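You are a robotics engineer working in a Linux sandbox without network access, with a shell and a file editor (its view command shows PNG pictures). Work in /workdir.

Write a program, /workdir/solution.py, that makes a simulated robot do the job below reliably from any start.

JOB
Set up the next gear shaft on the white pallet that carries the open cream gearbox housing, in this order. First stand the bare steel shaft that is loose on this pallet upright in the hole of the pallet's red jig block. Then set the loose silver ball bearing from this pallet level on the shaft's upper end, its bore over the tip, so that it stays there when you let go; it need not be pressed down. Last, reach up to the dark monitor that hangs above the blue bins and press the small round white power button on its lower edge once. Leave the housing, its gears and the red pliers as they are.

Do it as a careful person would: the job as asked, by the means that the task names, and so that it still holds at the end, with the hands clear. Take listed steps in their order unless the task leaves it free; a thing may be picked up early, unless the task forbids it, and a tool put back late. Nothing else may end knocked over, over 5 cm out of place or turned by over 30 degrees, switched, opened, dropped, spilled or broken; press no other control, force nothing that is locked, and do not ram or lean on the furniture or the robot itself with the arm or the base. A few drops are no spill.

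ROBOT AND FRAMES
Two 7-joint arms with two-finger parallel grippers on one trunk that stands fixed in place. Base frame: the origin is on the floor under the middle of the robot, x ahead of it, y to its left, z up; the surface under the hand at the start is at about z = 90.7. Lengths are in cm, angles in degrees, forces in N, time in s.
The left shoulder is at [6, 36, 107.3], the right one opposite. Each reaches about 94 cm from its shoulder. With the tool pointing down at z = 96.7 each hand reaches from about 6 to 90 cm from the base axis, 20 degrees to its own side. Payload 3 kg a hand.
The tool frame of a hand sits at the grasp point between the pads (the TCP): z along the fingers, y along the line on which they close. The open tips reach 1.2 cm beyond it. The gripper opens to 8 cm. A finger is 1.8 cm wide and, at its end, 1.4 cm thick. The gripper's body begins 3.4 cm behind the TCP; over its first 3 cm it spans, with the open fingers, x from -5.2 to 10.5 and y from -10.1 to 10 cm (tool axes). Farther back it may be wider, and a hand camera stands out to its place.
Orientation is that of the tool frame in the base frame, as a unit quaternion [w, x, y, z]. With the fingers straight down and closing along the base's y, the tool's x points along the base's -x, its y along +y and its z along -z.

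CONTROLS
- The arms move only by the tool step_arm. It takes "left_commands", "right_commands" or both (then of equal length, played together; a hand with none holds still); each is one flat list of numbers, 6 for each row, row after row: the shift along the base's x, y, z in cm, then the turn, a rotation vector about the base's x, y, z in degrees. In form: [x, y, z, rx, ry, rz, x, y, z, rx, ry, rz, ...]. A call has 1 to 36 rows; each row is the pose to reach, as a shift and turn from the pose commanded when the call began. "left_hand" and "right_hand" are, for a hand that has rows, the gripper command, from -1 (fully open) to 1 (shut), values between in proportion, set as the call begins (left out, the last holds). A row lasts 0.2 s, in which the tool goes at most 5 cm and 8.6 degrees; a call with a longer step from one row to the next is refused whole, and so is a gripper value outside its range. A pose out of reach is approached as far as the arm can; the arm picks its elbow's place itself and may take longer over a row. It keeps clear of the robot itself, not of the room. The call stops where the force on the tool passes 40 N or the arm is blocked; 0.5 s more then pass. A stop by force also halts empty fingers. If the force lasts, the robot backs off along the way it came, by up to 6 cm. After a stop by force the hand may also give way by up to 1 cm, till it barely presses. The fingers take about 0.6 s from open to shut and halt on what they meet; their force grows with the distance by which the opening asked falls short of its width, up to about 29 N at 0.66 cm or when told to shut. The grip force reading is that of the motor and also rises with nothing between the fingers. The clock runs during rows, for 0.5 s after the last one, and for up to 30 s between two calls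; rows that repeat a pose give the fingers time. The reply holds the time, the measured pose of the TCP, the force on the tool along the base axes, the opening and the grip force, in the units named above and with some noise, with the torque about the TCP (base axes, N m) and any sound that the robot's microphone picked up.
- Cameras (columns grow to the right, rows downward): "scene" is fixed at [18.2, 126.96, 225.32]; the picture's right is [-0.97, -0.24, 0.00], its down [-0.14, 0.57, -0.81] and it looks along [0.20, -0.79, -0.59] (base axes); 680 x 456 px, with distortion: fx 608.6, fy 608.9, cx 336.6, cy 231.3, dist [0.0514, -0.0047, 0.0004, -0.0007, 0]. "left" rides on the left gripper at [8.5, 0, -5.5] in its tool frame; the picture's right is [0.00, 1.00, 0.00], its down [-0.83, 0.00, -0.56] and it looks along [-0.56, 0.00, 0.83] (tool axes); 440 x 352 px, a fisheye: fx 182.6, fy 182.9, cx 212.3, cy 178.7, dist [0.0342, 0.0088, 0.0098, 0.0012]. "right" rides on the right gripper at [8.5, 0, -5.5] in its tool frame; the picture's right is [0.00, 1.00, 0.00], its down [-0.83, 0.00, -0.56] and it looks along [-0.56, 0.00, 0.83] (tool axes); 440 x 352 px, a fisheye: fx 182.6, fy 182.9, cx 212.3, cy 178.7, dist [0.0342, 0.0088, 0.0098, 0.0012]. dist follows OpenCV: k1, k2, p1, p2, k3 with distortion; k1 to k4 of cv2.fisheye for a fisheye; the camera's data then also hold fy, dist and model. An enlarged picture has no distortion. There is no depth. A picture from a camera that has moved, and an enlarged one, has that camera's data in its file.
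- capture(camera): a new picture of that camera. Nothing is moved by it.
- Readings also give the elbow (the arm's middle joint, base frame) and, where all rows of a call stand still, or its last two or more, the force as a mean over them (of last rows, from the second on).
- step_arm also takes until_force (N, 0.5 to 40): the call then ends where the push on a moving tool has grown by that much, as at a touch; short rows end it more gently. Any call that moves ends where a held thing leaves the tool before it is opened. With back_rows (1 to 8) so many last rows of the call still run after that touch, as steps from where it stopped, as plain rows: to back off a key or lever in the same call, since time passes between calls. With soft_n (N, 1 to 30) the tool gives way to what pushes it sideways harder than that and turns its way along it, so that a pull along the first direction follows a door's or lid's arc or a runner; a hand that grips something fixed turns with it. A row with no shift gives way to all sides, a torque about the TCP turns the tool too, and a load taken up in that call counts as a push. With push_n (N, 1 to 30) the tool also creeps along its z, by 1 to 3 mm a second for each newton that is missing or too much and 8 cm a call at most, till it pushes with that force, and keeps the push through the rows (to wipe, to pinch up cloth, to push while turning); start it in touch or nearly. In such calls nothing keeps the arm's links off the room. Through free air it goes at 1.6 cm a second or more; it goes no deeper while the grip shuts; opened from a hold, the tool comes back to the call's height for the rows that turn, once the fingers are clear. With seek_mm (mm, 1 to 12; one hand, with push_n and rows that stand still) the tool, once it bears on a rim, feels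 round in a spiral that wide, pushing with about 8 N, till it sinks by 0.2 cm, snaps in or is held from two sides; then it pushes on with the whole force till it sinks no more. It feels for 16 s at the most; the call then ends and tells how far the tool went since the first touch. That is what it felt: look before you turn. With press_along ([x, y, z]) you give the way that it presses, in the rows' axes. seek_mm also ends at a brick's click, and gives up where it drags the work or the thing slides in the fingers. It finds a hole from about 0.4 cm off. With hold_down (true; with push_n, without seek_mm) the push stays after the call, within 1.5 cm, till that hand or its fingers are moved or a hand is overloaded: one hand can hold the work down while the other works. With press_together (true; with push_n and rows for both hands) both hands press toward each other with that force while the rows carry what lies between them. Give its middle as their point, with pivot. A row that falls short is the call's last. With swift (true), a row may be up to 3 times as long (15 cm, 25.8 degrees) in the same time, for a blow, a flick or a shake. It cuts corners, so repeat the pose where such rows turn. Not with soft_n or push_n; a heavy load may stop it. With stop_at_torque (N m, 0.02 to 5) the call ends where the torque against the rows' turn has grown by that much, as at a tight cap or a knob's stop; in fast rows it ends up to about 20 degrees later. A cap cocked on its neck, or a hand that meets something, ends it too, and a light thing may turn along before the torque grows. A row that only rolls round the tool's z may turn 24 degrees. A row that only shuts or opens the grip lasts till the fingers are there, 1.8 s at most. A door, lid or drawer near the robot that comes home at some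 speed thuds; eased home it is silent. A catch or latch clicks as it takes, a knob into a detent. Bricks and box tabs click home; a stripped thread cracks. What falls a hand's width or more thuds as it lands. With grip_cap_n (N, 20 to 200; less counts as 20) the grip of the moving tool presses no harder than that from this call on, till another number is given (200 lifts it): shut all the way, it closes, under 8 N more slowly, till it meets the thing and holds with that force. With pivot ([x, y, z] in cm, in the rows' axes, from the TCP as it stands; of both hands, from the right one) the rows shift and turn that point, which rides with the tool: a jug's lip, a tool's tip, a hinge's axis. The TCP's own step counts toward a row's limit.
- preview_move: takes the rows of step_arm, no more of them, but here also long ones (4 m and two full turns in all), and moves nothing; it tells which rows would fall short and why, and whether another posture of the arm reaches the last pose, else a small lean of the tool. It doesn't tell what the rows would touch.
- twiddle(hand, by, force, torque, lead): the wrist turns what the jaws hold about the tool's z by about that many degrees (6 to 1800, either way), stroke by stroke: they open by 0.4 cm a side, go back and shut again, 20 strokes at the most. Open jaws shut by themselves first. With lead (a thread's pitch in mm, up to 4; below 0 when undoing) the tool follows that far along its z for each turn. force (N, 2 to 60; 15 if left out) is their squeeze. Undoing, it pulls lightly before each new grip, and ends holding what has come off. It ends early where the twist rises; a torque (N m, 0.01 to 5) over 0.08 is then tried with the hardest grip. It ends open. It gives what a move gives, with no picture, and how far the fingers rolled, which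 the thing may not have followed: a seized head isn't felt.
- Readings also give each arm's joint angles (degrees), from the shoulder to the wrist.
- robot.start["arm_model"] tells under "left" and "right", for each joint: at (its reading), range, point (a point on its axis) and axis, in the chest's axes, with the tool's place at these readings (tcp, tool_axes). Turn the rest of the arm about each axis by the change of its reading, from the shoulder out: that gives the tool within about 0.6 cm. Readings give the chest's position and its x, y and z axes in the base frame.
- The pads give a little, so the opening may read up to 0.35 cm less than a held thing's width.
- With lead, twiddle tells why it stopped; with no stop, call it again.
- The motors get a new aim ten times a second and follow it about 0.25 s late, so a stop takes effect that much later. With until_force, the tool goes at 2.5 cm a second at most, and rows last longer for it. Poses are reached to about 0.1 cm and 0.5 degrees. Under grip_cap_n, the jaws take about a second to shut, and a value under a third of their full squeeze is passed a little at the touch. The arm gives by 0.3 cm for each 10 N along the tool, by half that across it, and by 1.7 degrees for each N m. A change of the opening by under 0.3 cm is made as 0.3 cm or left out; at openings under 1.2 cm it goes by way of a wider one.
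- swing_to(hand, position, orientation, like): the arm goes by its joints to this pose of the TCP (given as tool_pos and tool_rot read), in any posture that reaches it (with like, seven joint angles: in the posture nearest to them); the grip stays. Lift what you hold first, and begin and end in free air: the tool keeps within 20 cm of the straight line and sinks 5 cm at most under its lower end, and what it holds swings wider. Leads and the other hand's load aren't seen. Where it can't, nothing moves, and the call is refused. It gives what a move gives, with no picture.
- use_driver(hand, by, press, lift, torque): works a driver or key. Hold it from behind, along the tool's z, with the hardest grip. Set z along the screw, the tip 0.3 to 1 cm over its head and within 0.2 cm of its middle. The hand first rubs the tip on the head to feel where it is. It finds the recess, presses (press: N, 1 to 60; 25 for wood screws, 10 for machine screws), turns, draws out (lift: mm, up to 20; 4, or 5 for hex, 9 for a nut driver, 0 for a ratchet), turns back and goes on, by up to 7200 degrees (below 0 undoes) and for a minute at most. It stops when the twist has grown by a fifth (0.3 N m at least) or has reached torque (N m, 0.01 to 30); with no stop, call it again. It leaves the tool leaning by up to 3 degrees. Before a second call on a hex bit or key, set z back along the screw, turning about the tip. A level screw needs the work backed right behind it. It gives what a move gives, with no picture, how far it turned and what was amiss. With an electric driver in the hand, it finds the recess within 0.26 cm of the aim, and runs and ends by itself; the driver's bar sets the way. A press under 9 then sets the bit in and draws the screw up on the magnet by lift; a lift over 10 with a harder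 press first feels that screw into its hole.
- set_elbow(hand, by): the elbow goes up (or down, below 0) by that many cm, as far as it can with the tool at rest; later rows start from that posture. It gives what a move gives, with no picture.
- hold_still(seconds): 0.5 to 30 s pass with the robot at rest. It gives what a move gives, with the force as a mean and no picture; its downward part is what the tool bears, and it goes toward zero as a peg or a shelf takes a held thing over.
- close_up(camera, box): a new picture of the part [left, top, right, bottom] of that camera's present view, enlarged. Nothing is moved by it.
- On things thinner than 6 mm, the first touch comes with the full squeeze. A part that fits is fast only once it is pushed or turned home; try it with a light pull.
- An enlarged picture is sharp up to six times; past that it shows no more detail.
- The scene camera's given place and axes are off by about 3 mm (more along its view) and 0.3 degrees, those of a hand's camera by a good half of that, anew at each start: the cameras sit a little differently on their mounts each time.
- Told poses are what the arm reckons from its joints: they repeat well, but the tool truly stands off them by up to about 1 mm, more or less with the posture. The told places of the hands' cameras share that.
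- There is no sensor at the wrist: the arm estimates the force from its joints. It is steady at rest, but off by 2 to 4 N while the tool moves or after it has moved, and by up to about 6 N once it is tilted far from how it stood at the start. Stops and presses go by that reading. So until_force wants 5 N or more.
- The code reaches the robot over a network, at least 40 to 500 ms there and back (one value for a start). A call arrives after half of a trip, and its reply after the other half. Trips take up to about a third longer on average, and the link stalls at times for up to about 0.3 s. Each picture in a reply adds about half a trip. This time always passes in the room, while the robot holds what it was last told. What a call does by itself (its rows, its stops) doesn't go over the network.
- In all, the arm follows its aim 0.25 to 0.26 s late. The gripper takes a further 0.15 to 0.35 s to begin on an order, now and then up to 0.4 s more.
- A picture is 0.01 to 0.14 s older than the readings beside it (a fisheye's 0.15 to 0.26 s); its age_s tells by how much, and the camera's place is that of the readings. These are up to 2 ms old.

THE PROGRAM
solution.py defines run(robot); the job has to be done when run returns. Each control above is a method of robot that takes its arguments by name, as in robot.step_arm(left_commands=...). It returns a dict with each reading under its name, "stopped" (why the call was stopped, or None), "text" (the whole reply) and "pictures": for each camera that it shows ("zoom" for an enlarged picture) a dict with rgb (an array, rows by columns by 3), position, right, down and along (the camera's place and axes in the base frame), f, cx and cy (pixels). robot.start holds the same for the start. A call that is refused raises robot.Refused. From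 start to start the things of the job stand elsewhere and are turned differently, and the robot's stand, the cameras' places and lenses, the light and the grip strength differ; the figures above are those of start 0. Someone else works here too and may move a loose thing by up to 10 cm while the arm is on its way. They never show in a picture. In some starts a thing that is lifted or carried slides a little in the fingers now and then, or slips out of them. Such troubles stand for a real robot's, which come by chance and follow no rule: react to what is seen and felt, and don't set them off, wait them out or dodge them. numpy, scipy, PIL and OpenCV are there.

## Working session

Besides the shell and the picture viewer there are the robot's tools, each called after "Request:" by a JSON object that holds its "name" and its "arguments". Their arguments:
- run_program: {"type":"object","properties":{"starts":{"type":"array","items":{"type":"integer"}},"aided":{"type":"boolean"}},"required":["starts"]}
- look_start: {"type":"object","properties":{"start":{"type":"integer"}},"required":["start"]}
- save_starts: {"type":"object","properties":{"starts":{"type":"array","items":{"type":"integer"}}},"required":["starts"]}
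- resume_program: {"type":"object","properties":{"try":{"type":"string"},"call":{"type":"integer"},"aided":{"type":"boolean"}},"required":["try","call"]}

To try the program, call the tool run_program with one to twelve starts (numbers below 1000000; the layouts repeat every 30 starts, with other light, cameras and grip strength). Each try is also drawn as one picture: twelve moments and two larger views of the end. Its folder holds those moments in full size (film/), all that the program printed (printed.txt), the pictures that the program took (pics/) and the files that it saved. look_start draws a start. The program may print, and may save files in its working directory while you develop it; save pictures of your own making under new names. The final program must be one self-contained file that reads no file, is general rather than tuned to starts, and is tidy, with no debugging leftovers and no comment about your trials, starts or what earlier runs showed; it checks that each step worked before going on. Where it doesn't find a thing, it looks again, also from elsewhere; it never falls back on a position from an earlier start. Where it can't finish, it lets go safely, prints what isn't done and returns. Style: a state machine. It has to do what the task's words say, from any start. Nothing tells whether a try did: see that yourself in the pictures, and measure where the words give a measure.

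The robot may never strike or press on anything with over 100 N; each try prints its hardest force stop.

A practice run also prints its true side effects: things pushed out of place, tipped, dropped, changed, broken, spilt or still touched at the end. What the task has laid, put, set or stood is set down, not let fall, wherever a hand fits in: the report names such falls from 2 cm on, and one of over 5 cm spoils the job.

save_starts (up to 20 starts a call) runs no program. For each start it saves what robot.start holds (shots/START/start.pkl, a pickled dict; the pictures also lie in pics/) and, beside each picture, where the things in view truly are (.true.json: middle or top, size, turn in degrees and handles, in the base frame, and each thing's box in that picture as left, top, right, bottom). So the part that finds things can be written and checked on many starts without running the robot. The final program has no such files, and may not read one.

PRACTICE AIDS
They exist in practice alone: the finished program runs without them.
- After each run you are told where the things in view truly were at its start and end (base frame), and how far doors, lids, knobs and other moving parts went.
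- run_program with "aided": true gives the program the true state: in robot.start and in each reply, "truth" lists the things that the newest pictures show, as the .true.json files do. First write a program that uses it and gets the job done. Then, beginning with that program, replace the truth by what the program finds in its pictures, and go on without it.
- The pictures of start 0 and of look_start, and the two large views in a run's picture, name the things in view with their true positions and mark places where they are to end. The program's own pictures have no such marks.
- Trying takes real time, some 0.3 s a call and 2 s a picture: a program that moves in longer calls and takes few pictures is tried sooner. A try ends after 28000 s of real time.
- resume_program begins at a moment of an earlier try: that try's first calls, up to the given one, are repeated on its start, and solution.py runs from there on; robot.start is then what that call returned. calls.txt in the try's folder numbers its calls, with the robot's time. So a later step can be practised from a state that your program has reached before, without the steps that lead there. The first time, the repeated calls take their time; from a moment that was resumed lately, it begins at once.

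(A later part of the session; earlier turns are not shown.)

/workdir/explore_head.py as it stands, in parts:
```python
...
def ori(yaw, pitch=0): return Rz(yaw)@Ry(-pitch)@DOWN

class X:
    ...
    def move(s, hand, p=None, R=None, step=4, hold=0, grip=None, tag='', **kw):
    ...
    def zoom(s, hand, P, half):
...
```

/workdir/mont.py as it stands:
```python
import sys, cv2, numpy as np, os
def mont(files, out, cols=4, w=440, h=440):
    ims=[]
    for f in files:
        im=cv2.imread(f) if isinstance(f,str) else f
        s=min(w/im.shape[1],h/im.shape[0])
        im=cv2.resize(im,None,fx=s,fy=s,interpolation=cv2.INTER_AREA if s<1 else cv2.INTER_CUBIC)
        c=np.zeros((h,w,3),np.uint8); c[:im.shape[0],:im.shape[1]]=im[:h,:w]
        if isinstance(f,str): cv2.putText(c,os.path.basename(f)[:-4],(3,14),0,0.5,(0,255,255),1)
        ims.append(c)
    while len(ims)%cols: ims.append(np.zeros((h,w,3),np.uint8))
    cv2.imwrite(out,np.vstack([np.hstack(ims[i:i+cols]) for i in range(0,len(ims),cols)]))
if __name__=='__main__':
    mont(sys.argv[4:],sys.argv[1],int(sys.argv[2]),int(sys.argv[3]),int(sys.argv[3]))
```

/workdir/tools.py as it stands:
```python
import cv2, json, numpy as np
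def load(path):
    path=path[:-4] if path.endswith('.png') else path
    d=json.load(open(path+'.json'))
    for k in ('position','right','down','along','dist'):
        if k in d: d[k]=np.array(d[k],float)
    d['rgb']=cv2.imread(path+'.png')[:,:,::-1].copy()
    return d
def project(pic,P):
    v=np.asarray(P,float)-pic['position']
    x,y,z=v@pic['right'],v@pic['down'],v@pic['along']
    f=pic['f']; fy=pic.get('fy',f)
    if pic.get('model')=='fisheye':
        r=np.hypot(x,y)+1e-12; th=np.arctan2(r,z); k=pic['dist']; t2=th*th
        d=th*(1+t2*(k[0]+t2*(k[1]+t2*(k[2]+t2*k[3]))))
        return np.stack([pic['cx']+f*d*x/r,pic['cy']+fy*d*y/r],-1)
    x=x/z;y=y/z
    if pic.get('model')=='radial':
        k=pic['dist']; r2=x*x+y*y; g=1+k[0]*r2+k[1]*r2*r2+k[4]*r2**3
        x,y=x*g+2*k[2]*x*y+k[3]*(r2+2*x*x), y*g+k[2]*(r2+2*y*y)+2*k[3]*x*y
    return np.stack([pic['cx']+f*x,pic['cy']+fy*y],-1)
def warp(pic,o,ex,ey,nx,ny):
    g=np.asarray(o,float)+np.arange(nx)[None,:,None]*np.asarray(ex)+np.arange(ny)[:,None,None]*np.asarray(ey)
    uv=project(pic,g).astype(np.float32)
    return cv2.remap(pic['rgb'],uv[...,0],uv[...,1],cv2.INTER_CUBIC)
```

View /workdir/view/a.png

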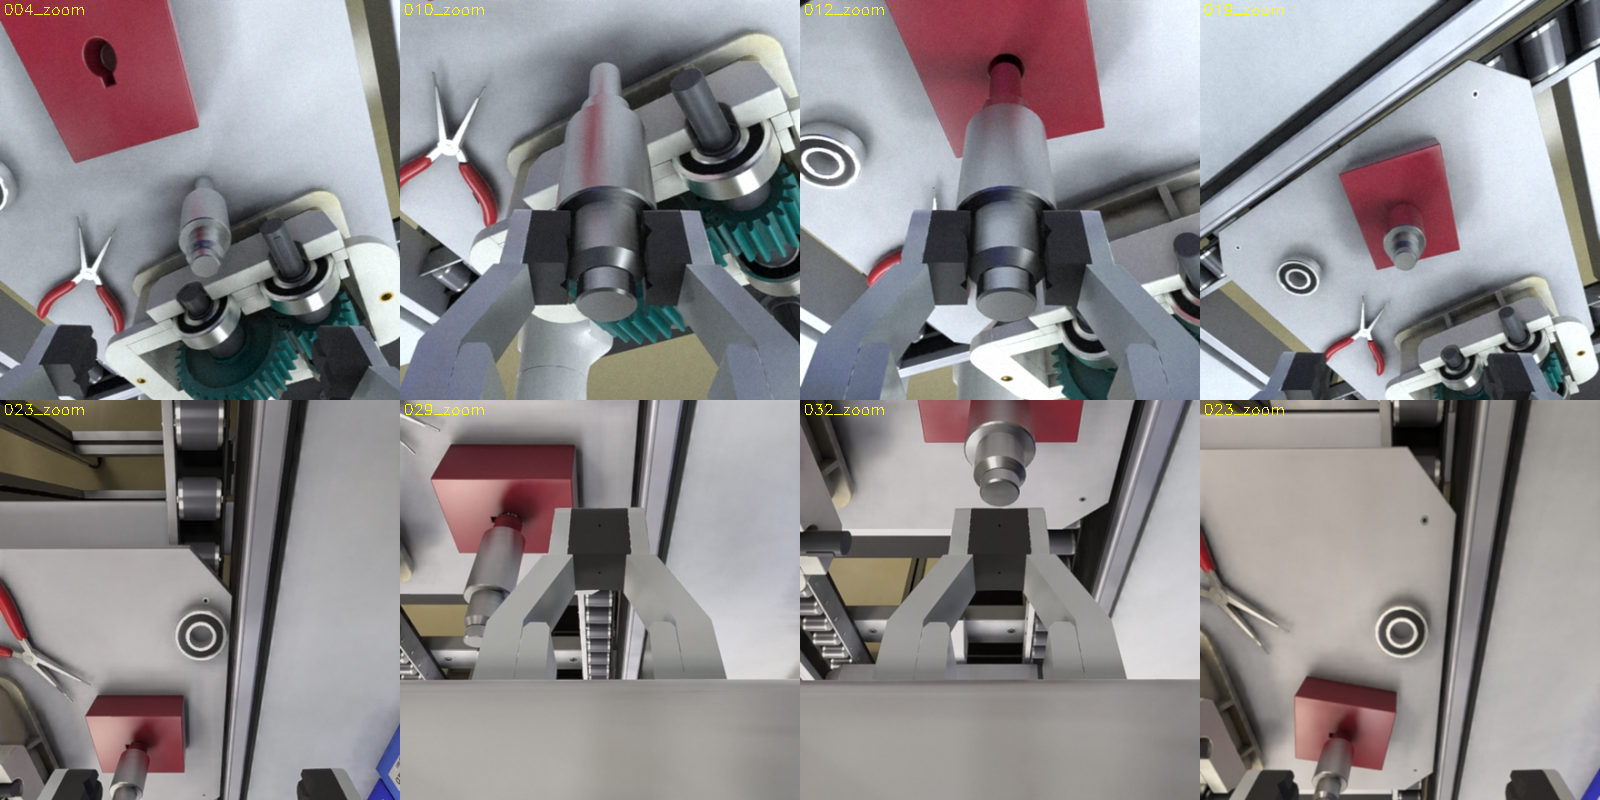

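```bash
cd /workdir
cat explore_head.py > solution.py; cat >> solution.py <<'EOF'
import builtins, io
LOG = open('log.txt', 'w')
def print(*a):
    builtins.print(*a, file=LOG, flush=True)
def run(robot):
    x = X(robot); T = x.T
    x.move('right', [42, -2, 125], ori(0, -20), hold=1)
    x.zoom('right', [42, 4, 92], 100)
    x.zoom('right', [36, 1, 100], 65)
    x.move('right', [64, -2, 112], ori(0, -20), hold=1)
    x.zoom('right', [60, 4, 92], 70)
    x.move('right', [35, -22, 106], ori(90, 20), hold=1)
    x.zoom('right', [35, 1, 99], 70)
    x.move('right', [35, -26, 116], ori(90, 20), hold=1)
    for n, t in T.items(): print(t)
    x.move('left', [50, 15, 118], ori(0), hold=1)
    x.move('right', [50, -18, 130], ori(90, 50), hold=1)
    x.zoom('right', [48, 15, 128], 65)
    x.move('left', [50, 15, 118], ori(90), hold=1)
    x.zoom('right', [50, 15, 128], 65)
    x.move('left', [50, 15, 118], ori(-90), hold=3, grip=0)
    x.move('right', [50, -8, 121], ori(90, 55), hold=1)
    x.zoom('right', [50, 15, 120], 35)
    x.move('left', [50, 15, 118], ori(0), hold=1)
    x.zoom('right', [47, 15, 121], 60)
EOF
```

```text
(no output)
```

Request:
{"name": "run_program", "arguments": {"starts": [0], "aided": true}}

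```text
start 0: the program ran to its end; ended at 30 s after 18 calls; force stops 0; side effects: none; picture: runs/007_start0/film.png
truly, at the start (base frame, cm): steel shaft middle [52.9, -10.8, 97.4], turned -112.0 degrees; near jig's hole top [49.5, -0.2, 92.8], turned 89.0 degrees; ball bearing middle [52.5, 12.6, 92.7], turned -175.0 degrees; mouth of the shaft's upper journal top [52.9, -10.8, 101.9], turned -112.0 degrees; oil bottle cap middle [78.2, -22.2, 130.2], turned -180.0 degrees; oil bottle middle [78.2, -22.2, 126.3], turned -180.0 degrees; green acknowledge button middle [83.4, 31.4, 111.1], slid to -0.0 (shut 0.0, open 0.3); parts bin middle [89.4, -36.0, 129.4], turned -180.0 degrees; parts bin middle [86.9, -11.5, 129.4], turned 180.0 degrees; parts bin middle [89.4, -39.0, 108.9], turned -180.0 degrees; thumb screw middle [56.5, 64.3, 100.8], turned 180.0 degrees; cross screwdriver middle [67.0, 48.0, 93.5], turned -172.0 degrees; press ram middle [92.5, 56.5, 121.4], slid to -0.0 (shut 0.0, open 6.1); track roller middle [58.6, -34.2, 88.0], turned to 0.0 degrees (shut 0.0, open 360.0); track roller middle [58.6, -38.7, 88.0], turned to 0.0 degrees (shut 0.0, open 360.0); track roller middle [58.6, -29.6, 88.0], turned to 0.0 degrees (shut 0.0, open 360.0)
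truly, at the end (base frame, cm): steel shaft middle [52.9, -10.8, 97.4], turned -112.0 degrees; near jig's hole top [49.5, -0.2, 92.8], turned 89.0 degrees; ball bearing middle [52.5, 12.6, 92.7], turned -175.0 degrees; mouth of the shaft's upper journal top [52.9, -10.8, 101.9], turned -112.0 degrees; input shaft middle [34.9, -4.3, 99.8], turned to -0.0 degrees (shut 0.0, open 360.0); small gear assembly middle [34.5, -4.3, 99.8], turned -180.0 degrees; pliers handle middle [41.9, 17.0, 92.6], turned to 30.0 degrees (shut 0.0, open 38.0); large gear assembly middle [34.5, 2.3, 99.8], turned -180.0 degrees; output shaft middle [34.4, 2.3, 99.8], turned to 0.0 degrees (shut 0.0, open 360.0); circlip pliers middle [40.7, 12.8, 92.6], turned -34.0 degrees; shaft jig middle [49.5, -0.2, 93.8], turned 89.0 degrees; workpiece pallet middle [42.3, 4.2, 90.7], turned 180.0 degrees; gearbox housing middle [34.5, 1.0, 95.9], turned 180.0 degrees; track roller middle [58.6, 20.4, 88.0], turned to 0.0 degrees (shut 0.0, open 360.0); oil bottle middle [78.2, -22.2, 126.3], turned -180.0 degrees; track roller middle [58.6, 25.0, 88.0], turned to 0.0 degrees (shut 0.0, open 360.0)
truly, parts that move: green acknowledge button slides from 0 (shut) to 3 (open) mm: -0 at the start, -0 to -0 on the way, -0 at the end; press ram slides from 0 (shut) to 61 (open) mm: -0 at the start, -0 to -0 on the way, -0 at the end; track roller turns from 0 (shut) to 360 (open) degrees: 0 at the start, 0 to 0 on the way, 0 at the end; track roller turns from 0 (shut) to 360 (open) degrees: 0 at the start, 0 to 0 on the way, 0 at the end; track roller turns from 0 (shut) to 360 (open) degrees: 0 at the start, 0 to 0 on the way, 0 at the end; input shaft turns from 0 (shut) to 360 (open) degrees: -0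 at the start, -0 to -0 on the way, -0 at the end; output shaft turns from 0 (shut) to 360 (open) degrees: 0 at the start, 0 to 0 on the way, 0 at the end; pliers handle turns from 0 (shut) to 38 (open) degrees: 30 at the start, 30 to 30 on the way, 30 at the end
```

```bash
cd /workdir; grep -E "pallet|pliers|housing" runs/007_start0/log.txt | cut -c1-200; ls runs/007_start0/pics/*zoom.png; python3 -c "
from tools import *
import glob
from mont import mont
F=sorted(glob.glob('runs/007_start0/pics/*zoom.png')); P=[load(f) for f in F]
def grid(im,o,ex,ey,ax,ay,step):
    im=im[:,:,::-1].copy()
    for k,(e,a) in enumerate(((ex,ax),(ey,ay))):
        n=im.shape[1-k]; vals=o[a]+np.arange(n)*e[a]
        for v in np.arange(np.ceil(vals.min()/step)*step,vals.max(),step):
            i=int(round((v-o[a])/e[a]))
            if k==0: im[::4,min(i,n-1)]=(0,255,0); cv2.putText(im,'%g'%v,(i+1,10),0,0.35,(0,255,255),1)
            else: im[min(i,n-1),::4]=(0,255,0); cv2.putText(im,'%g'%v,(0,i-1),0,0.35,(0,255,255),1)
    return im
def W(p,o,ex,ey,ax,ay,step=2): return grid(warp(p,o,ex,ey,560,560),np.array(o),np.array(ex),np.array(ey),ax,ay,step)
out=[W(P[0],[18,-22,92],[0,.09,0],[.09,0,0],1,0,5), W(P[1],[20,-14,99.8],[0,.055,0],[.055,0,0],1,0), W(P[2],[50,-6,93.4],[0,.035,0],[.035,0,0],1,0,1),
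 W(P[3],[22,-4.3,112],[.045,0,0],[0,0,-.045],0,2), W(P[4],[30,15,150],[.06,0,0],[0,0,-.06],0,2), W(P[5],[33,15,150],[.06,0,0],[0,0,-.06],0,2), W(P[6],[43,15,128],[.025,0,0],[0,0,-.025],0,2,1), W(P[7],[37,15,134],[.035,0,0],[0,0,-.035],0,2,1)]
mont(out,'view/a.png',3,560,560)
"
```

```text
{'name': 'gearbox housing', 'centre': [34.5, 1.0, 95.9], 'size': [13.4, 22.1, 7.8], 'yaw': 180.0, 'tilt': 0, 'foot_top_z': [92.0, 99.8]}
{'name': 'workpiece pallet', 'centre': [42.3, 4.2, 90.7], 'size': [38.2, 35.0, 2.6], 'yaw': 180.0, 'tilt': 0, 'foot_top_z': [89.4, 92.0]}
{'name': 'circlip pliers', 'centre': [40.7, 12.8, 92.6], 'size': [14.7, 3.5, 1.2], 'yaw': -34.0, 'tilt': 0, 'foot_top_z': [92.0, 93.2]}
{'name': 'pliers handle', 'centre': [41.9, 17.0, 92.6], 'moves': 'turns', 'axis': [0.0, 0.0, -1.0], 'pivot': [42.6, 12.7, 92.6], 'now': 30.0, 'shut_open': [0.0, 38.0]}
runs/007_start0/pics/002_zoom.png
runs/007_start0/pics/003_zoom.png
runs/007_start0/pics/006_zoom.png
runs/007_start0/pics/008_zoom.png
runs/007_start0/pics/013_zoom.png
runs/007_start0/pics/016_zoom.png
runs/007_start0/pics/020_zoom.png
runs/007_start0/pics/023_zoom.png
```

View /workdir/view/a.png

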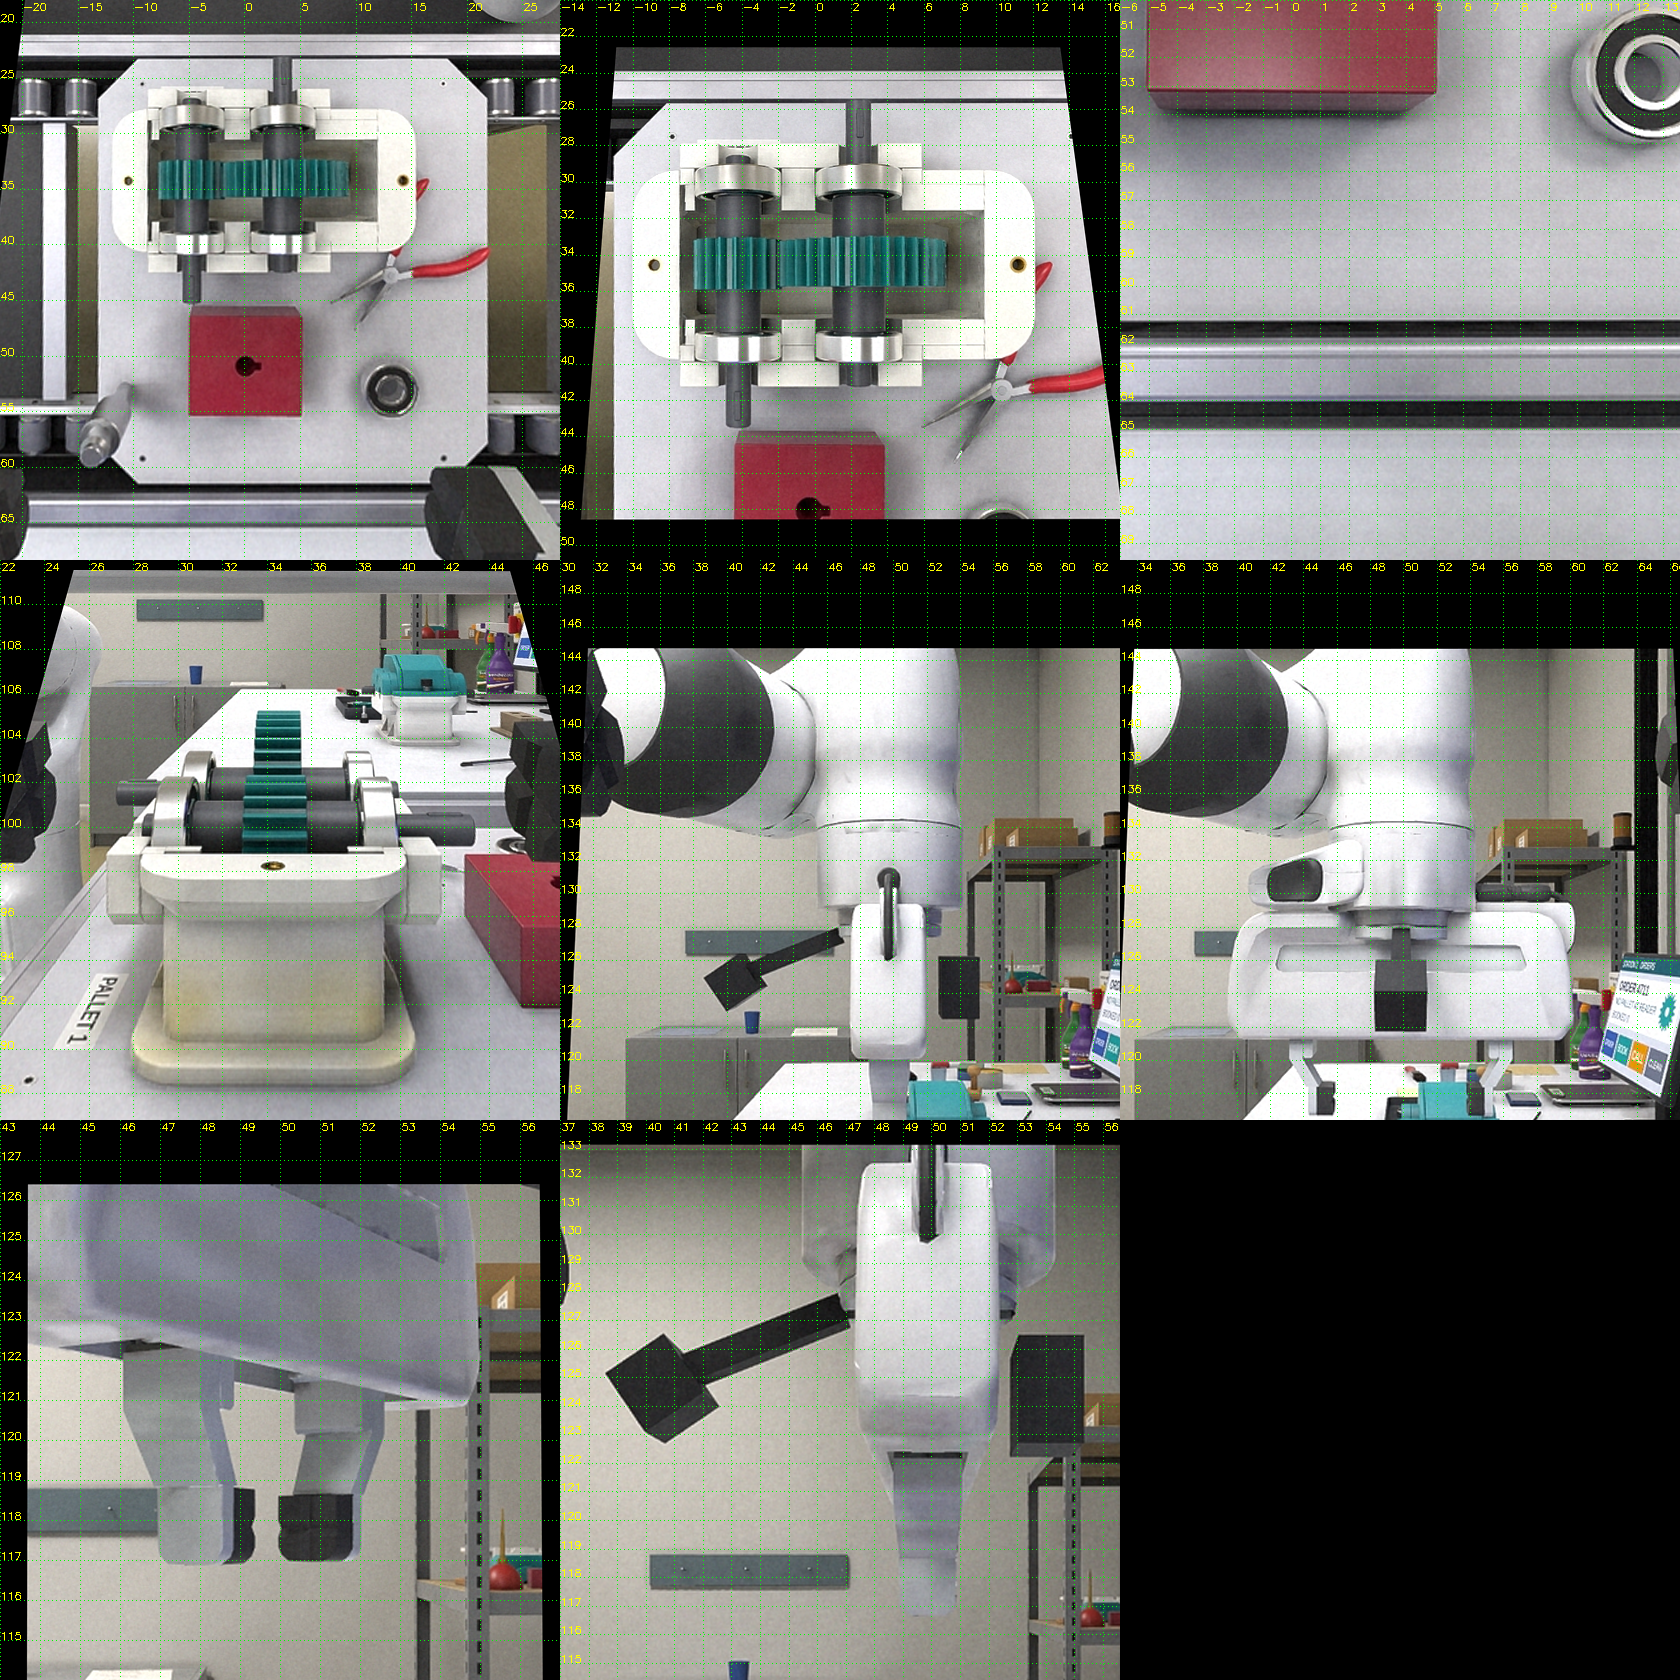

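```bash
cd /workdir
mkdir -p src; cat > src/a_head.py <<'EOF'
"""Stand the steel shaft in the red jig, set the bearing on its tip, press the monitor's power button.

Things are found by fitting edge models of the parts to enlarged hand-camera pictures.
Lengths are in cm, angles in degrees and forces in N; places are in the robot's base frame.
"""
from collections import namedtuple

import cv2
import numpy as np
from scipy import ndimage
from scipy.spatial.transform import Rotation

UP = np.array([0.0, 0.0, 1.0])
WORK_HEIGHT = 92.0  # nominal height of a pallet's top; the true one is measured

SHAFT_LENGTH = 10.8
SHAFT_PROFILE = [(0.69, 0.0), (0.69, 2.85), (0.965, 3.08), (0.965, 4.47), (1.445, 4.47), (1.445, 8.47),
                 (0.965, 8.47), (0.965, 9.89), (0.69, 10.22), (0.69, SHAFT_LENGTH)]  # radius, height
SHAFT_WIDTH = 2.89
SHAFT_GRIP = 7.6  # height on the shaft at which the pads take its thick middle
SHAFT_SEAT = 9.89  # height on the shaft at which the bearing comes to rest

BEARING_WIDTH = 4.7
BEARING_HEIGHT = 1.4
SEAL_RADII = (1.36, 1.98)

JIG_SIZE = (9.3, 8.2, 3.7)
HOLE_RADIUS = 0.84
HOLE_DEPTH = 2.9

HOUSING_HEIGHT = 7.8
BUTTON_RADIUS = 0.55


# ---------------------------------------------------------------- geometry

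Pose = namedtuple("Pose", "origin axes")  # the columns of axes are the thing's own x, y and z


def unit(v):
    return v / np.linalg.norm(v, axis=-1, keepdims=True)


def turn(axis, angle):
    return Rotation.from_euler(axis, angle, degrees=True).as_matrix()


def heading(yaw):
    return turn("z", yaw)[:, 0]


def bearing_of(v):
    """The compass angle of a vector, seen from above."""
    return float(np.degrees(np.arctan2(v[1], v[0])))


def angle_between(a, b):
    return float(np.degrees(np.arccos(np.clip(unit(a) @ unit(b), -1, 1))))


def flat_distance(a, b):
    return float(np.linalg.norm((a - b)[:2]))


def upright(origin, yaw=0.0):
    return Pose(np.array(origin, float), turn("z", yaw))


def to_world(pose, points):
    return np.asarray(points, float) @ pose.axes.T + pose.origin


def to_local(pose, points):
    return (np.asarray(points, float) - pose.origin) @ pose.axes


def along(pose, height):
    """The point at this height on a thing's own axis."""
    return pose.origin + height * pose.axes[:, 2]


def lean(pose):
    return angle_between(pose.axes[:, 2], UP)


def compose(outer, inner):
    return Pose(to_world(outer, inner.origin), outer.axes @ inner.axes)


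def relative(outer, pose):
    return Pose(to_local(outer, pose.origin), outer.axes.T @ pose.axes)


EOF
cat > src/b_models.py <<'EOF'
# ---------------------------------------------------------------- edge models
# A model gives, for an eye placed in the thing's own frame, rows of [point, direction] on its visible edges.

EDGE_SPACING = 0.15


def segment(start, end, spacing=EDGE_SPACING):
    start, end = np.array(start, float), np.array(end, float)
    count = max(1, int(np.linalg.norm(end - start) / spacing))
    points = start + np.outer((np.arange(count) + 0.5) / count, end - start)
    return np.hstack([points, np.tile(unit(end - start), (count, 1))])


def polygon(corners, height, spacing=EDGE_SPACING):
    corners = [(x, y, height) for x, y in corners]
    return np.vstack([segment(a, b, spacing) for a, b in zip(corners, corners[1:] + corners[:1])])


def circle(radius, height, spacing=EDGE_SPACING):
    angles = np.linspace(0, 2 * np.pi, int(2 * np.pi * radius / spacing), endpoint=False)
    cos, sin, zero = np.cos(angles), np.sin(angles), np.zeros_like(angles)
    return np.column_stack([radius * cos, radius * sin, zero + height, -sin, cos, zero])


def flanks(radius, low, high, eye):
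    """The two outlines of a cylinder."""
    spread = np.arccos(min(1.0, radius / max(np.hypot(eye[0], eye[1]), 1e-6)))
    angles = np.arctan2(eye[1], eye[0]) + np.array([-spread, spread])
    feet = radius * np.column_stack([np.cos(angles), np.sin(angles)])
    return np.vstack([segment([*foot, low], [*foot, high]) for foot in feet])


def unhidden(edges, eye, solid):
    """The edges whose line of sight does not pass through the solid."""
    steps = np.geomspace(0.1, 12.0, 36)[:, None, None]
    probes = edges[:, :3] + steps * unit(eye - edges[:, :3])
    return edges[~solid(np.hypot(probes[..., 0], probes[..., 1]), probes[..., 2]).any(axis=0)]


SHAFT_RIMS = np.vstack([circle(radius, height) for radius, height in SHAFT_PROFILE])
BEARING_RIMS = np.vstack([circle(radius, BEARING_HEIGHT) for radius in (1.03, *SEAL_RADII)]
                         + [circle(BEARING_WIDTH / 2, height, 0.3) for height in (0.1, BEARING_HEIGHT - 0.12)])


def shaft_radius(height):
    radii, heights = zip(*SHAFT_PROFILE)
    return np.interp(height, heights, radii, left=0, right=0)


def shaft_edges(eye):
    """The shaft; its origin is the middle of its foot."""
    sides = [flanks(radius, low, high, eye)
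             for (radius, low), (next_radius, high) in zip(SHAFT_PROFILE, SHAFT_PROFILE[1:]) if radius == next_radius]
    return unhidden(np.vstack([SHAFT_RIMS, *sides]), eye, lambda radius, height: radius < shaft_radius(height) - 0.02)


def bearing_edges(eye):
    """The bearing; its origin is the middle of its lower face."""
    edges = np.vstack([BEARING_RIMS, flanks(BEARING_WIDTH / 2, 0.1, BEARING_HEIGHT - 0.12, eye)])
    return unhidden(edges, eye, lambda radius, height: (radius < BEARING_WIDTH / 2 - 0.03) & (radius > 1.06)
                    & (height > 0.1) & (height < BEARING_HEIGHT - 0.13))


JIG_EDGES = np.vstack([
    polygon([(sx * JIG_SIZE[0] / 2, sy * JIG_SIZE[1] / 2) for sx, sy in ((1, 1), (-1, 1), (-1, -1), (1, -1))], -0.03, 0.3),
    circle(HOLE_RADIUS, -0.03, 0.08)])


def jig_edges(eye):
    """The jig's top; its origin is the middle of the hole's mouth."""
    return JIG_EDGES


HOUSING_EDGES = np.vstack([
    polygon([(4.3, -10.5), (5.3, -8.5), (6.7, -8.5), (6.7, 4.8), (5.3, 4.8), (5.3, 9.3), (4.6, 10.5), (3.4, 11.05),
             (-3.4, 11.05), (-4.6, 10.5), (-5.3, 9.3), (-5.3, 4.8), (-6.7, 4.8), (-6.7, -8.5), (-5.3, -8.5),
             (-4.3, -10.5), (-3.2, -11.05), (3.2, -11.05)], 0, 0.5),
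    polygon([(3, -8.4), (3, 8.3), (-3, 8.3), (-3, -8.4)], 0, 0.5),
    *[segment([side * 6.7, y + offset, 0], [side * 9.1, y + offset, 0], 0.3)
      for side, y in ((1, -5.3), (-1, 1.3)) for offset in (-0.7, 0.7)]])


def housing_edges(eye):
    """The housing's rim and the two shaft ends that stick out of it; its origin is the middle of the rim."""
    return HOUSING_EDGES


EOF
cat > src/c_vision.py <<'EOF'
# ---------------------------------------------------------------- pictures and model fitting

class View:
    """An enlarged hand-camera picture. The mount is the camera's shift and turn off its told pose."""

    def __init__(self, picture, mount):
        self.rgb = np.asarray(picture["rgb"], np.float32)
        self.smooth = cv2.GaussianBlur(self.rgb, (0, 0), 0.8)
        self.focal = float(picture["f"])
        self.centre = np.array([picture["cx"], picture["cy"]], float)
        self.told = camera_pose(picture)
        self.remount(mount)
        self._grain = None

    def remount(self, mount):
        self.camera = compose(self.told, Pose(mount[:3], Rotation.from_rotvec(mount[3:]).as_matrix()))

    def project(self, points):
        local = to_local(self.camera, points)
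        return self.centre + self.focal * local[..., :2] / np.maximum(local[..., 2:], 1e-3)

    def ray(self, pixel):
        return unit(self.camera.axes @ np.append((np.asarray(pixel) - self.centre) / self.focal, 1))

    def shows(self, pixels, border=2):
        return ((pixels >= border) & (pixels < np.array(self.rgb.shape[1::-1]) - border)).all(axis=-1)

    def pixels_per_cm(self, point):
        return self.focal / max(to_local(self.camera, point)[2], 1.0)

    def plan(self, centre, reach, step):
        """The level plane round the centre as seen from above; rows run along x, columns along y."""
        places = centre + square_grid(reach, step)
        return sample(self.smooth, self.project(places), cv2.BORDER_CONSTANT), places

    def edges(self, model, pose):
        """The model's edge points that are in the picture, their pixels and the edges' normals there."""
        edges = model(to_local(pose, self.camera.origin))
        points = to_world(pose, edges[:, :3])
        pixels = self.project(points)
        tangents = self.project(points + 0.01 * edges[:, 3:] @ pose.axes.T) - pixels
        normals = unit(np.column_stack([-tangents[:, 1], tangents[:, 0]]) + 1e-9)
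        seen = self.shows(pixels)
        return points[seen], pixels[seen], normals[seen]

    def grain(self):
        """For each pixel the doubled angle of its edge, as a vector whose length saturates with the contrast."""
        if self._grain is None:
            gx, gy = (cv2.Sobel(self.smooth, cv2.CV_32F, *order, scale=1 / 8) for order in ((1, 0), (0, 1)))
            tensor = np.dstack([(gx * gx - gy * gy).mean(2), (2 * gx * gy).mean(2), (gx * gx + gy * gy).mean(2)])
            tensor = cv2.GaussianBlur(tensor, (0, 0), 0.8)
            self._grain = tensor[..., :2] / (tensor[..., 2:] + 3 * np.percentile(tensor[..., 2], 30) + 2.0)
        return self._grain

    def edge_strength(self, pixels, normals, offsets):
        """From 0 to 1, how clearly an edge crosses each normal at each of the evenly spaced offsets."""
        tangents = np.column_stack([normals[:, 1], -normals[:, 0]])
        lines = pixels[:, None] + offsets[:, None] * normals[:, None]
        colours = np.mean([sample(self.smooth, lines + side * tangents[:, None]) for side in (-3, -1.5, 0, 1.5, 3)], 0)
        spacing = offsets[1] - offsets[0]
        slope = np.sqrt((np.gradient(colours, spacing, axis=1) ** 2).mean(2))
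        crest = np.maximum(slope - ndimage.gaussian_filter1d(slope, 2.0 / spacing, axis=1), 0)
        peaks = crest / (ndimage.maximum_filter1d(crest, int(3 / spacing) | 1, axis=1) + 1e-6)
        return peaks ** 2 * crest ** 2 / (crest ** 2 + 0.5)


def camera_pose(picture):
    return Pose(np.array(picture["position"], float), np.column_stack([picture[k] for k in ("right", "down", "along")]))


def square_grid(reach, step):
    ticks = np.arange(-round(reach / step), round(reach / step) + 1) * step
    return np.stack(np.meshgrid(ticks, ticks, [0.0], indexing="ij"), axis=-1)[:, :, 0]


def sample(image, pixels, border=cv2.BORDER_REPLICATE):
    return cv2.remap(image, pixels.astype(np.float32), None, cv2.INTER_LINEAR, borderMode=border)


def scan(views, model, centre, reach, orientations=(np.eye(3),), step=0.2, count=4):
    """The poses on a level square at which the model's edges agree best with the pictures, best first."""
    half = min(reach, 2.5)
    shifts = square_grid(half, step).reshape(-1, 3)
    found = []
    for tile in centre + square_grid(reach - half, 2 * half).reshape(-1, 3):
        for axes in orientations:
            score = np.zeros(len(shifts))
            for view in views:
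                points, _, normals = view.edges(model, Pose(tile, axes))
                if len(points) < 20:
                    continue
                pick = slice(None, None, 1 + len(points) // 130)
                nx, ny = normals[pick].T
                grain = sample(view.grain(), view.project(shifts[:, None] + points[pick]), cv2.BORDER_CONSTANT)
                score += (grain[..., 0] * (nx * nx - ny * ny) + grain[..., 1] * 2 * nx * ny).mean(1)
            found.append((score.max() / len(views), Pose(tile + shifts[score.argmax()], axes)))
    found.sort(key=lambda entry: -entry[0])
    return [pose for _, pose in found[:count]]


Fit = namedtuple("Fit", "pose support mount")
Freedom = namedtuple("Freedom", "shift rise tilt spin")  # how far a fit may take a pose from its guess

ON_PALLET = Freedom(1.0, 0.1, 0.3, 3.0)
STANDING = Freedom(1.0, 0.3, 3.0, 3.0)
FREE = Freedom(1.0, 1.0, 15.0, 15.0)
MOUNT_FREEDOM = np.array([0.25] * 3 + [np.radians(0.25)] * 3)


def fit(views, model, guess, freedom, slack=0.3, mount=None):
    """Pulls the model's edges onto those of the pictures, from up to about the slack away.

    With a mount given, the camera's mount is fitted too. The support is the share of the model that lies on edges.
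    """
    spread = np.array([freedom.shift] * 2 + [freedom.rise] + list(np.radians([freedom.tilt] * 2 + [freedom.spin])))
    stiffness = np.concatenate([spread, MOUNT_FREEDOM if mount is not None else np.full(6, 1e-6)]) ** -2.0
    pose, drift = guess, np.concatenate([np.zeros(6), np.zeros(6) if mount is None else mount])
    for share in (1.0, 0.6, 0.35, 0.2, 0.1, 0.0, 0.0):
        terms = [edge_terms(view, model, pose, share * slack) for view in views]
        terms = [term for term in terms if term]
        if not terms:
            return Fit(guess, 0.0, mount)
        change = np.zeros(12)
        for _ in range(5):
            matrix, pull = np.diag(stiffness), -stiffness * drift
            for jacobian, offsets, strength, width in terms:
                near = strength * np.exp(-0.5 * ((offsets - (jacobian @ change)[:, None]) / width) ** 2)
                mass = near.sum(1) * (offsets[1] - offsets[0])
                target = near @ offsets / (near.sum(1) + 1e-9)
                weight = mass / (mass + 0.15) / (2.0 * width) ** 2
                matrix = matrix + jacobian.T @ (jacobian * weight[:, None])
                pull = pull + jacobian.T @ (weight * target)
            change = np.linalg.solve(matrix, pull)
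        drift += change
        pose = Pose(pose.origin + change[:3], Rotation.from_rotvec(change[3:6]).as_matrix() @ pose.axes)
        if mount is not None:
            mount = drift[6:].copy()
            for view in views:
                view.remount(mount)
    return Fit(pose, float(np.mean([support(view, model, pose) for view in views])), mount)


def edge_terms(view, model, pose, slack):
    """How each edge point moves along its normal with the pose and the mount, and the edges that lie near it."""
    points, pixels, normals = view.edges(model, pose)
    if len(points) < 10:
        return None
    width = max(1.2, slack * view.pixels_per_cm(points.mean(0)))
    offsets = np.arange(-2.5 * width - 3, 2.5 * width + 3.01, 0.5 if width < 4 else 1.0)
    local = to_local(view.camera, points)
    gain = np.column_stack([normals, -(normals * local[:, :2]).sum(1) / local[:, 2]]) * view.focal / local[:, 2:]
    world_gain = gain @ view.camera.axes.T
    jacobian = np.hstack([world_gain, np.cross(points - pose.origin, world_gain), -gain, np.cross(gain, local)])
    return jacobian, offsets, view.edge_strength(pixels, normals, offsets), width


def support(view, model, pose):
    points, pixels, normals = view.edges(model, pose)
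    if len(points) < 10:
        return 0.0
    tolerance = max(0.7, 0.04 * view.pixels_per_cm(points.mean(0)))
    offsets = np.arange(-8, 8.01, 0.5)
    return float(view.edge_strength(pixels, normals, offsets)[:, np.abs(offsets) <= tolerance].max(1).mean())


def best_fit(views, model, guesses, freedom, slack=0.3):
    return max((fit(views, model, guess, freedom, slack) for guess in guesses), key=lambda found: found.support)


EOF
cat > dev.py <<'EOF'
import glob, time, sys, json, re, os
exec(''.join(open(f).read() for f in sorted(glob.glob('/workdir/src/[a-y]_*.py'))))
from tools import load
from mont import mont
Z6=np.zeros(6)
def V(f,mount=Z6): return View(load(f),mount)
def draw(view, *mp, scale=1):
    im=np.clip(view.rgb,0,255).astype(np.uint8)[:,:,::-1].copy()
    if scale!=1: im=cv2.resize(im,None,fx=scale,fy=scale,interpolation=cv2.INTER_CUBIC)
    for model,pose in zip(mp[::2],mp[1::2]):
        for u,v in view.edges(model,pose)[1]:
            cv2.circle(im,(int(round(((u+.5)*scale-.5)*16)),int(round(((v+.5)*scale-.5)*16))),int(8*scale),(0,255,0),-1,cv2.LINE_AA,4)
    return im
np.set_printoptions(precision=3,suppress=True,linewidth=160)
EOF
cat > t1.py <<'EOF'
from dev import *
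R='runs/005_start0/pics/%03d_zoom'
out=[]
for n,model,o,fr in [(4,shaft_edges,[52.9,-10.8,92],STANDING),(9,shaft_edges,[52.9,-10.8,92],FREE),(11,shaft_edges,[52.8,-10.8,98],FREE),(13,shaft_edges,[49.5,-.2,98],FREE),(22,shaft_edges,[49.5,-.2,92.8],STANDING),(26,bearing_edges,[52.5,12.6,92],STANDING),(33,bearing_edges,[52.6,12.7,104.6],FREE),(45,bearing_edges,[49.5,-.2,102.7],FREE)]:
    v=V(R%n); t=time.time()
    g=scan([v],model,np.array(o,float),1.0,step=0.1)
    f=best_fit([v],model,g,fr,0.2)
    print(n,g[0].origin-o,f.pose.origin-o,f.pose.axes[:,2],'%.2f'%f.support,'%.2fs'%(time.time()-t))
    out.append(draw(v,model,f.pose))
mont(out,'view/a.png',4)
EOF
python3 t1.py
```

```text
4 [-0.1 -0.1  0. ] [-0.128 -0.06   0.022] [ 0.001 -0.001  1.   ] 0.88 0.05s
9 [-0.2  0.   0. ] [-0.065 -0.082  0.059] [-0.02   0.006  1.   ] 0.92 0.05s
11 [-0.2  0.   0. ] [ 0.01  -0.09   0.229] [-0.005 -0.003  1.   ] 0.91 0.05s
13 [-0.2  0.   0. ] [-0.108 -0.008  0.072] [-0.013 -0.001  1.   ] 0.91 0.04s
22 [-0.1  0.   0. ] [-0.167 -0.049  0.003] [0.008 0.001 1.   ] 0.80 0.04s
26 [-0.2 -0.3  0. ] [-0.216 -0.34  -0.109] [0.007 0.025 1.   ] 0.82 0.04s
33 [-0.2 -0.3  0. ] [-0.266 -0.349 -0.038] [0.016 0.002 1.   ] 0.86 0.04s
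45 [-0.2 -0.2  0. ] [-0.205 -0.268 -0.222] [-0.006  0.017  1.   ] 0.89 0.04s
```

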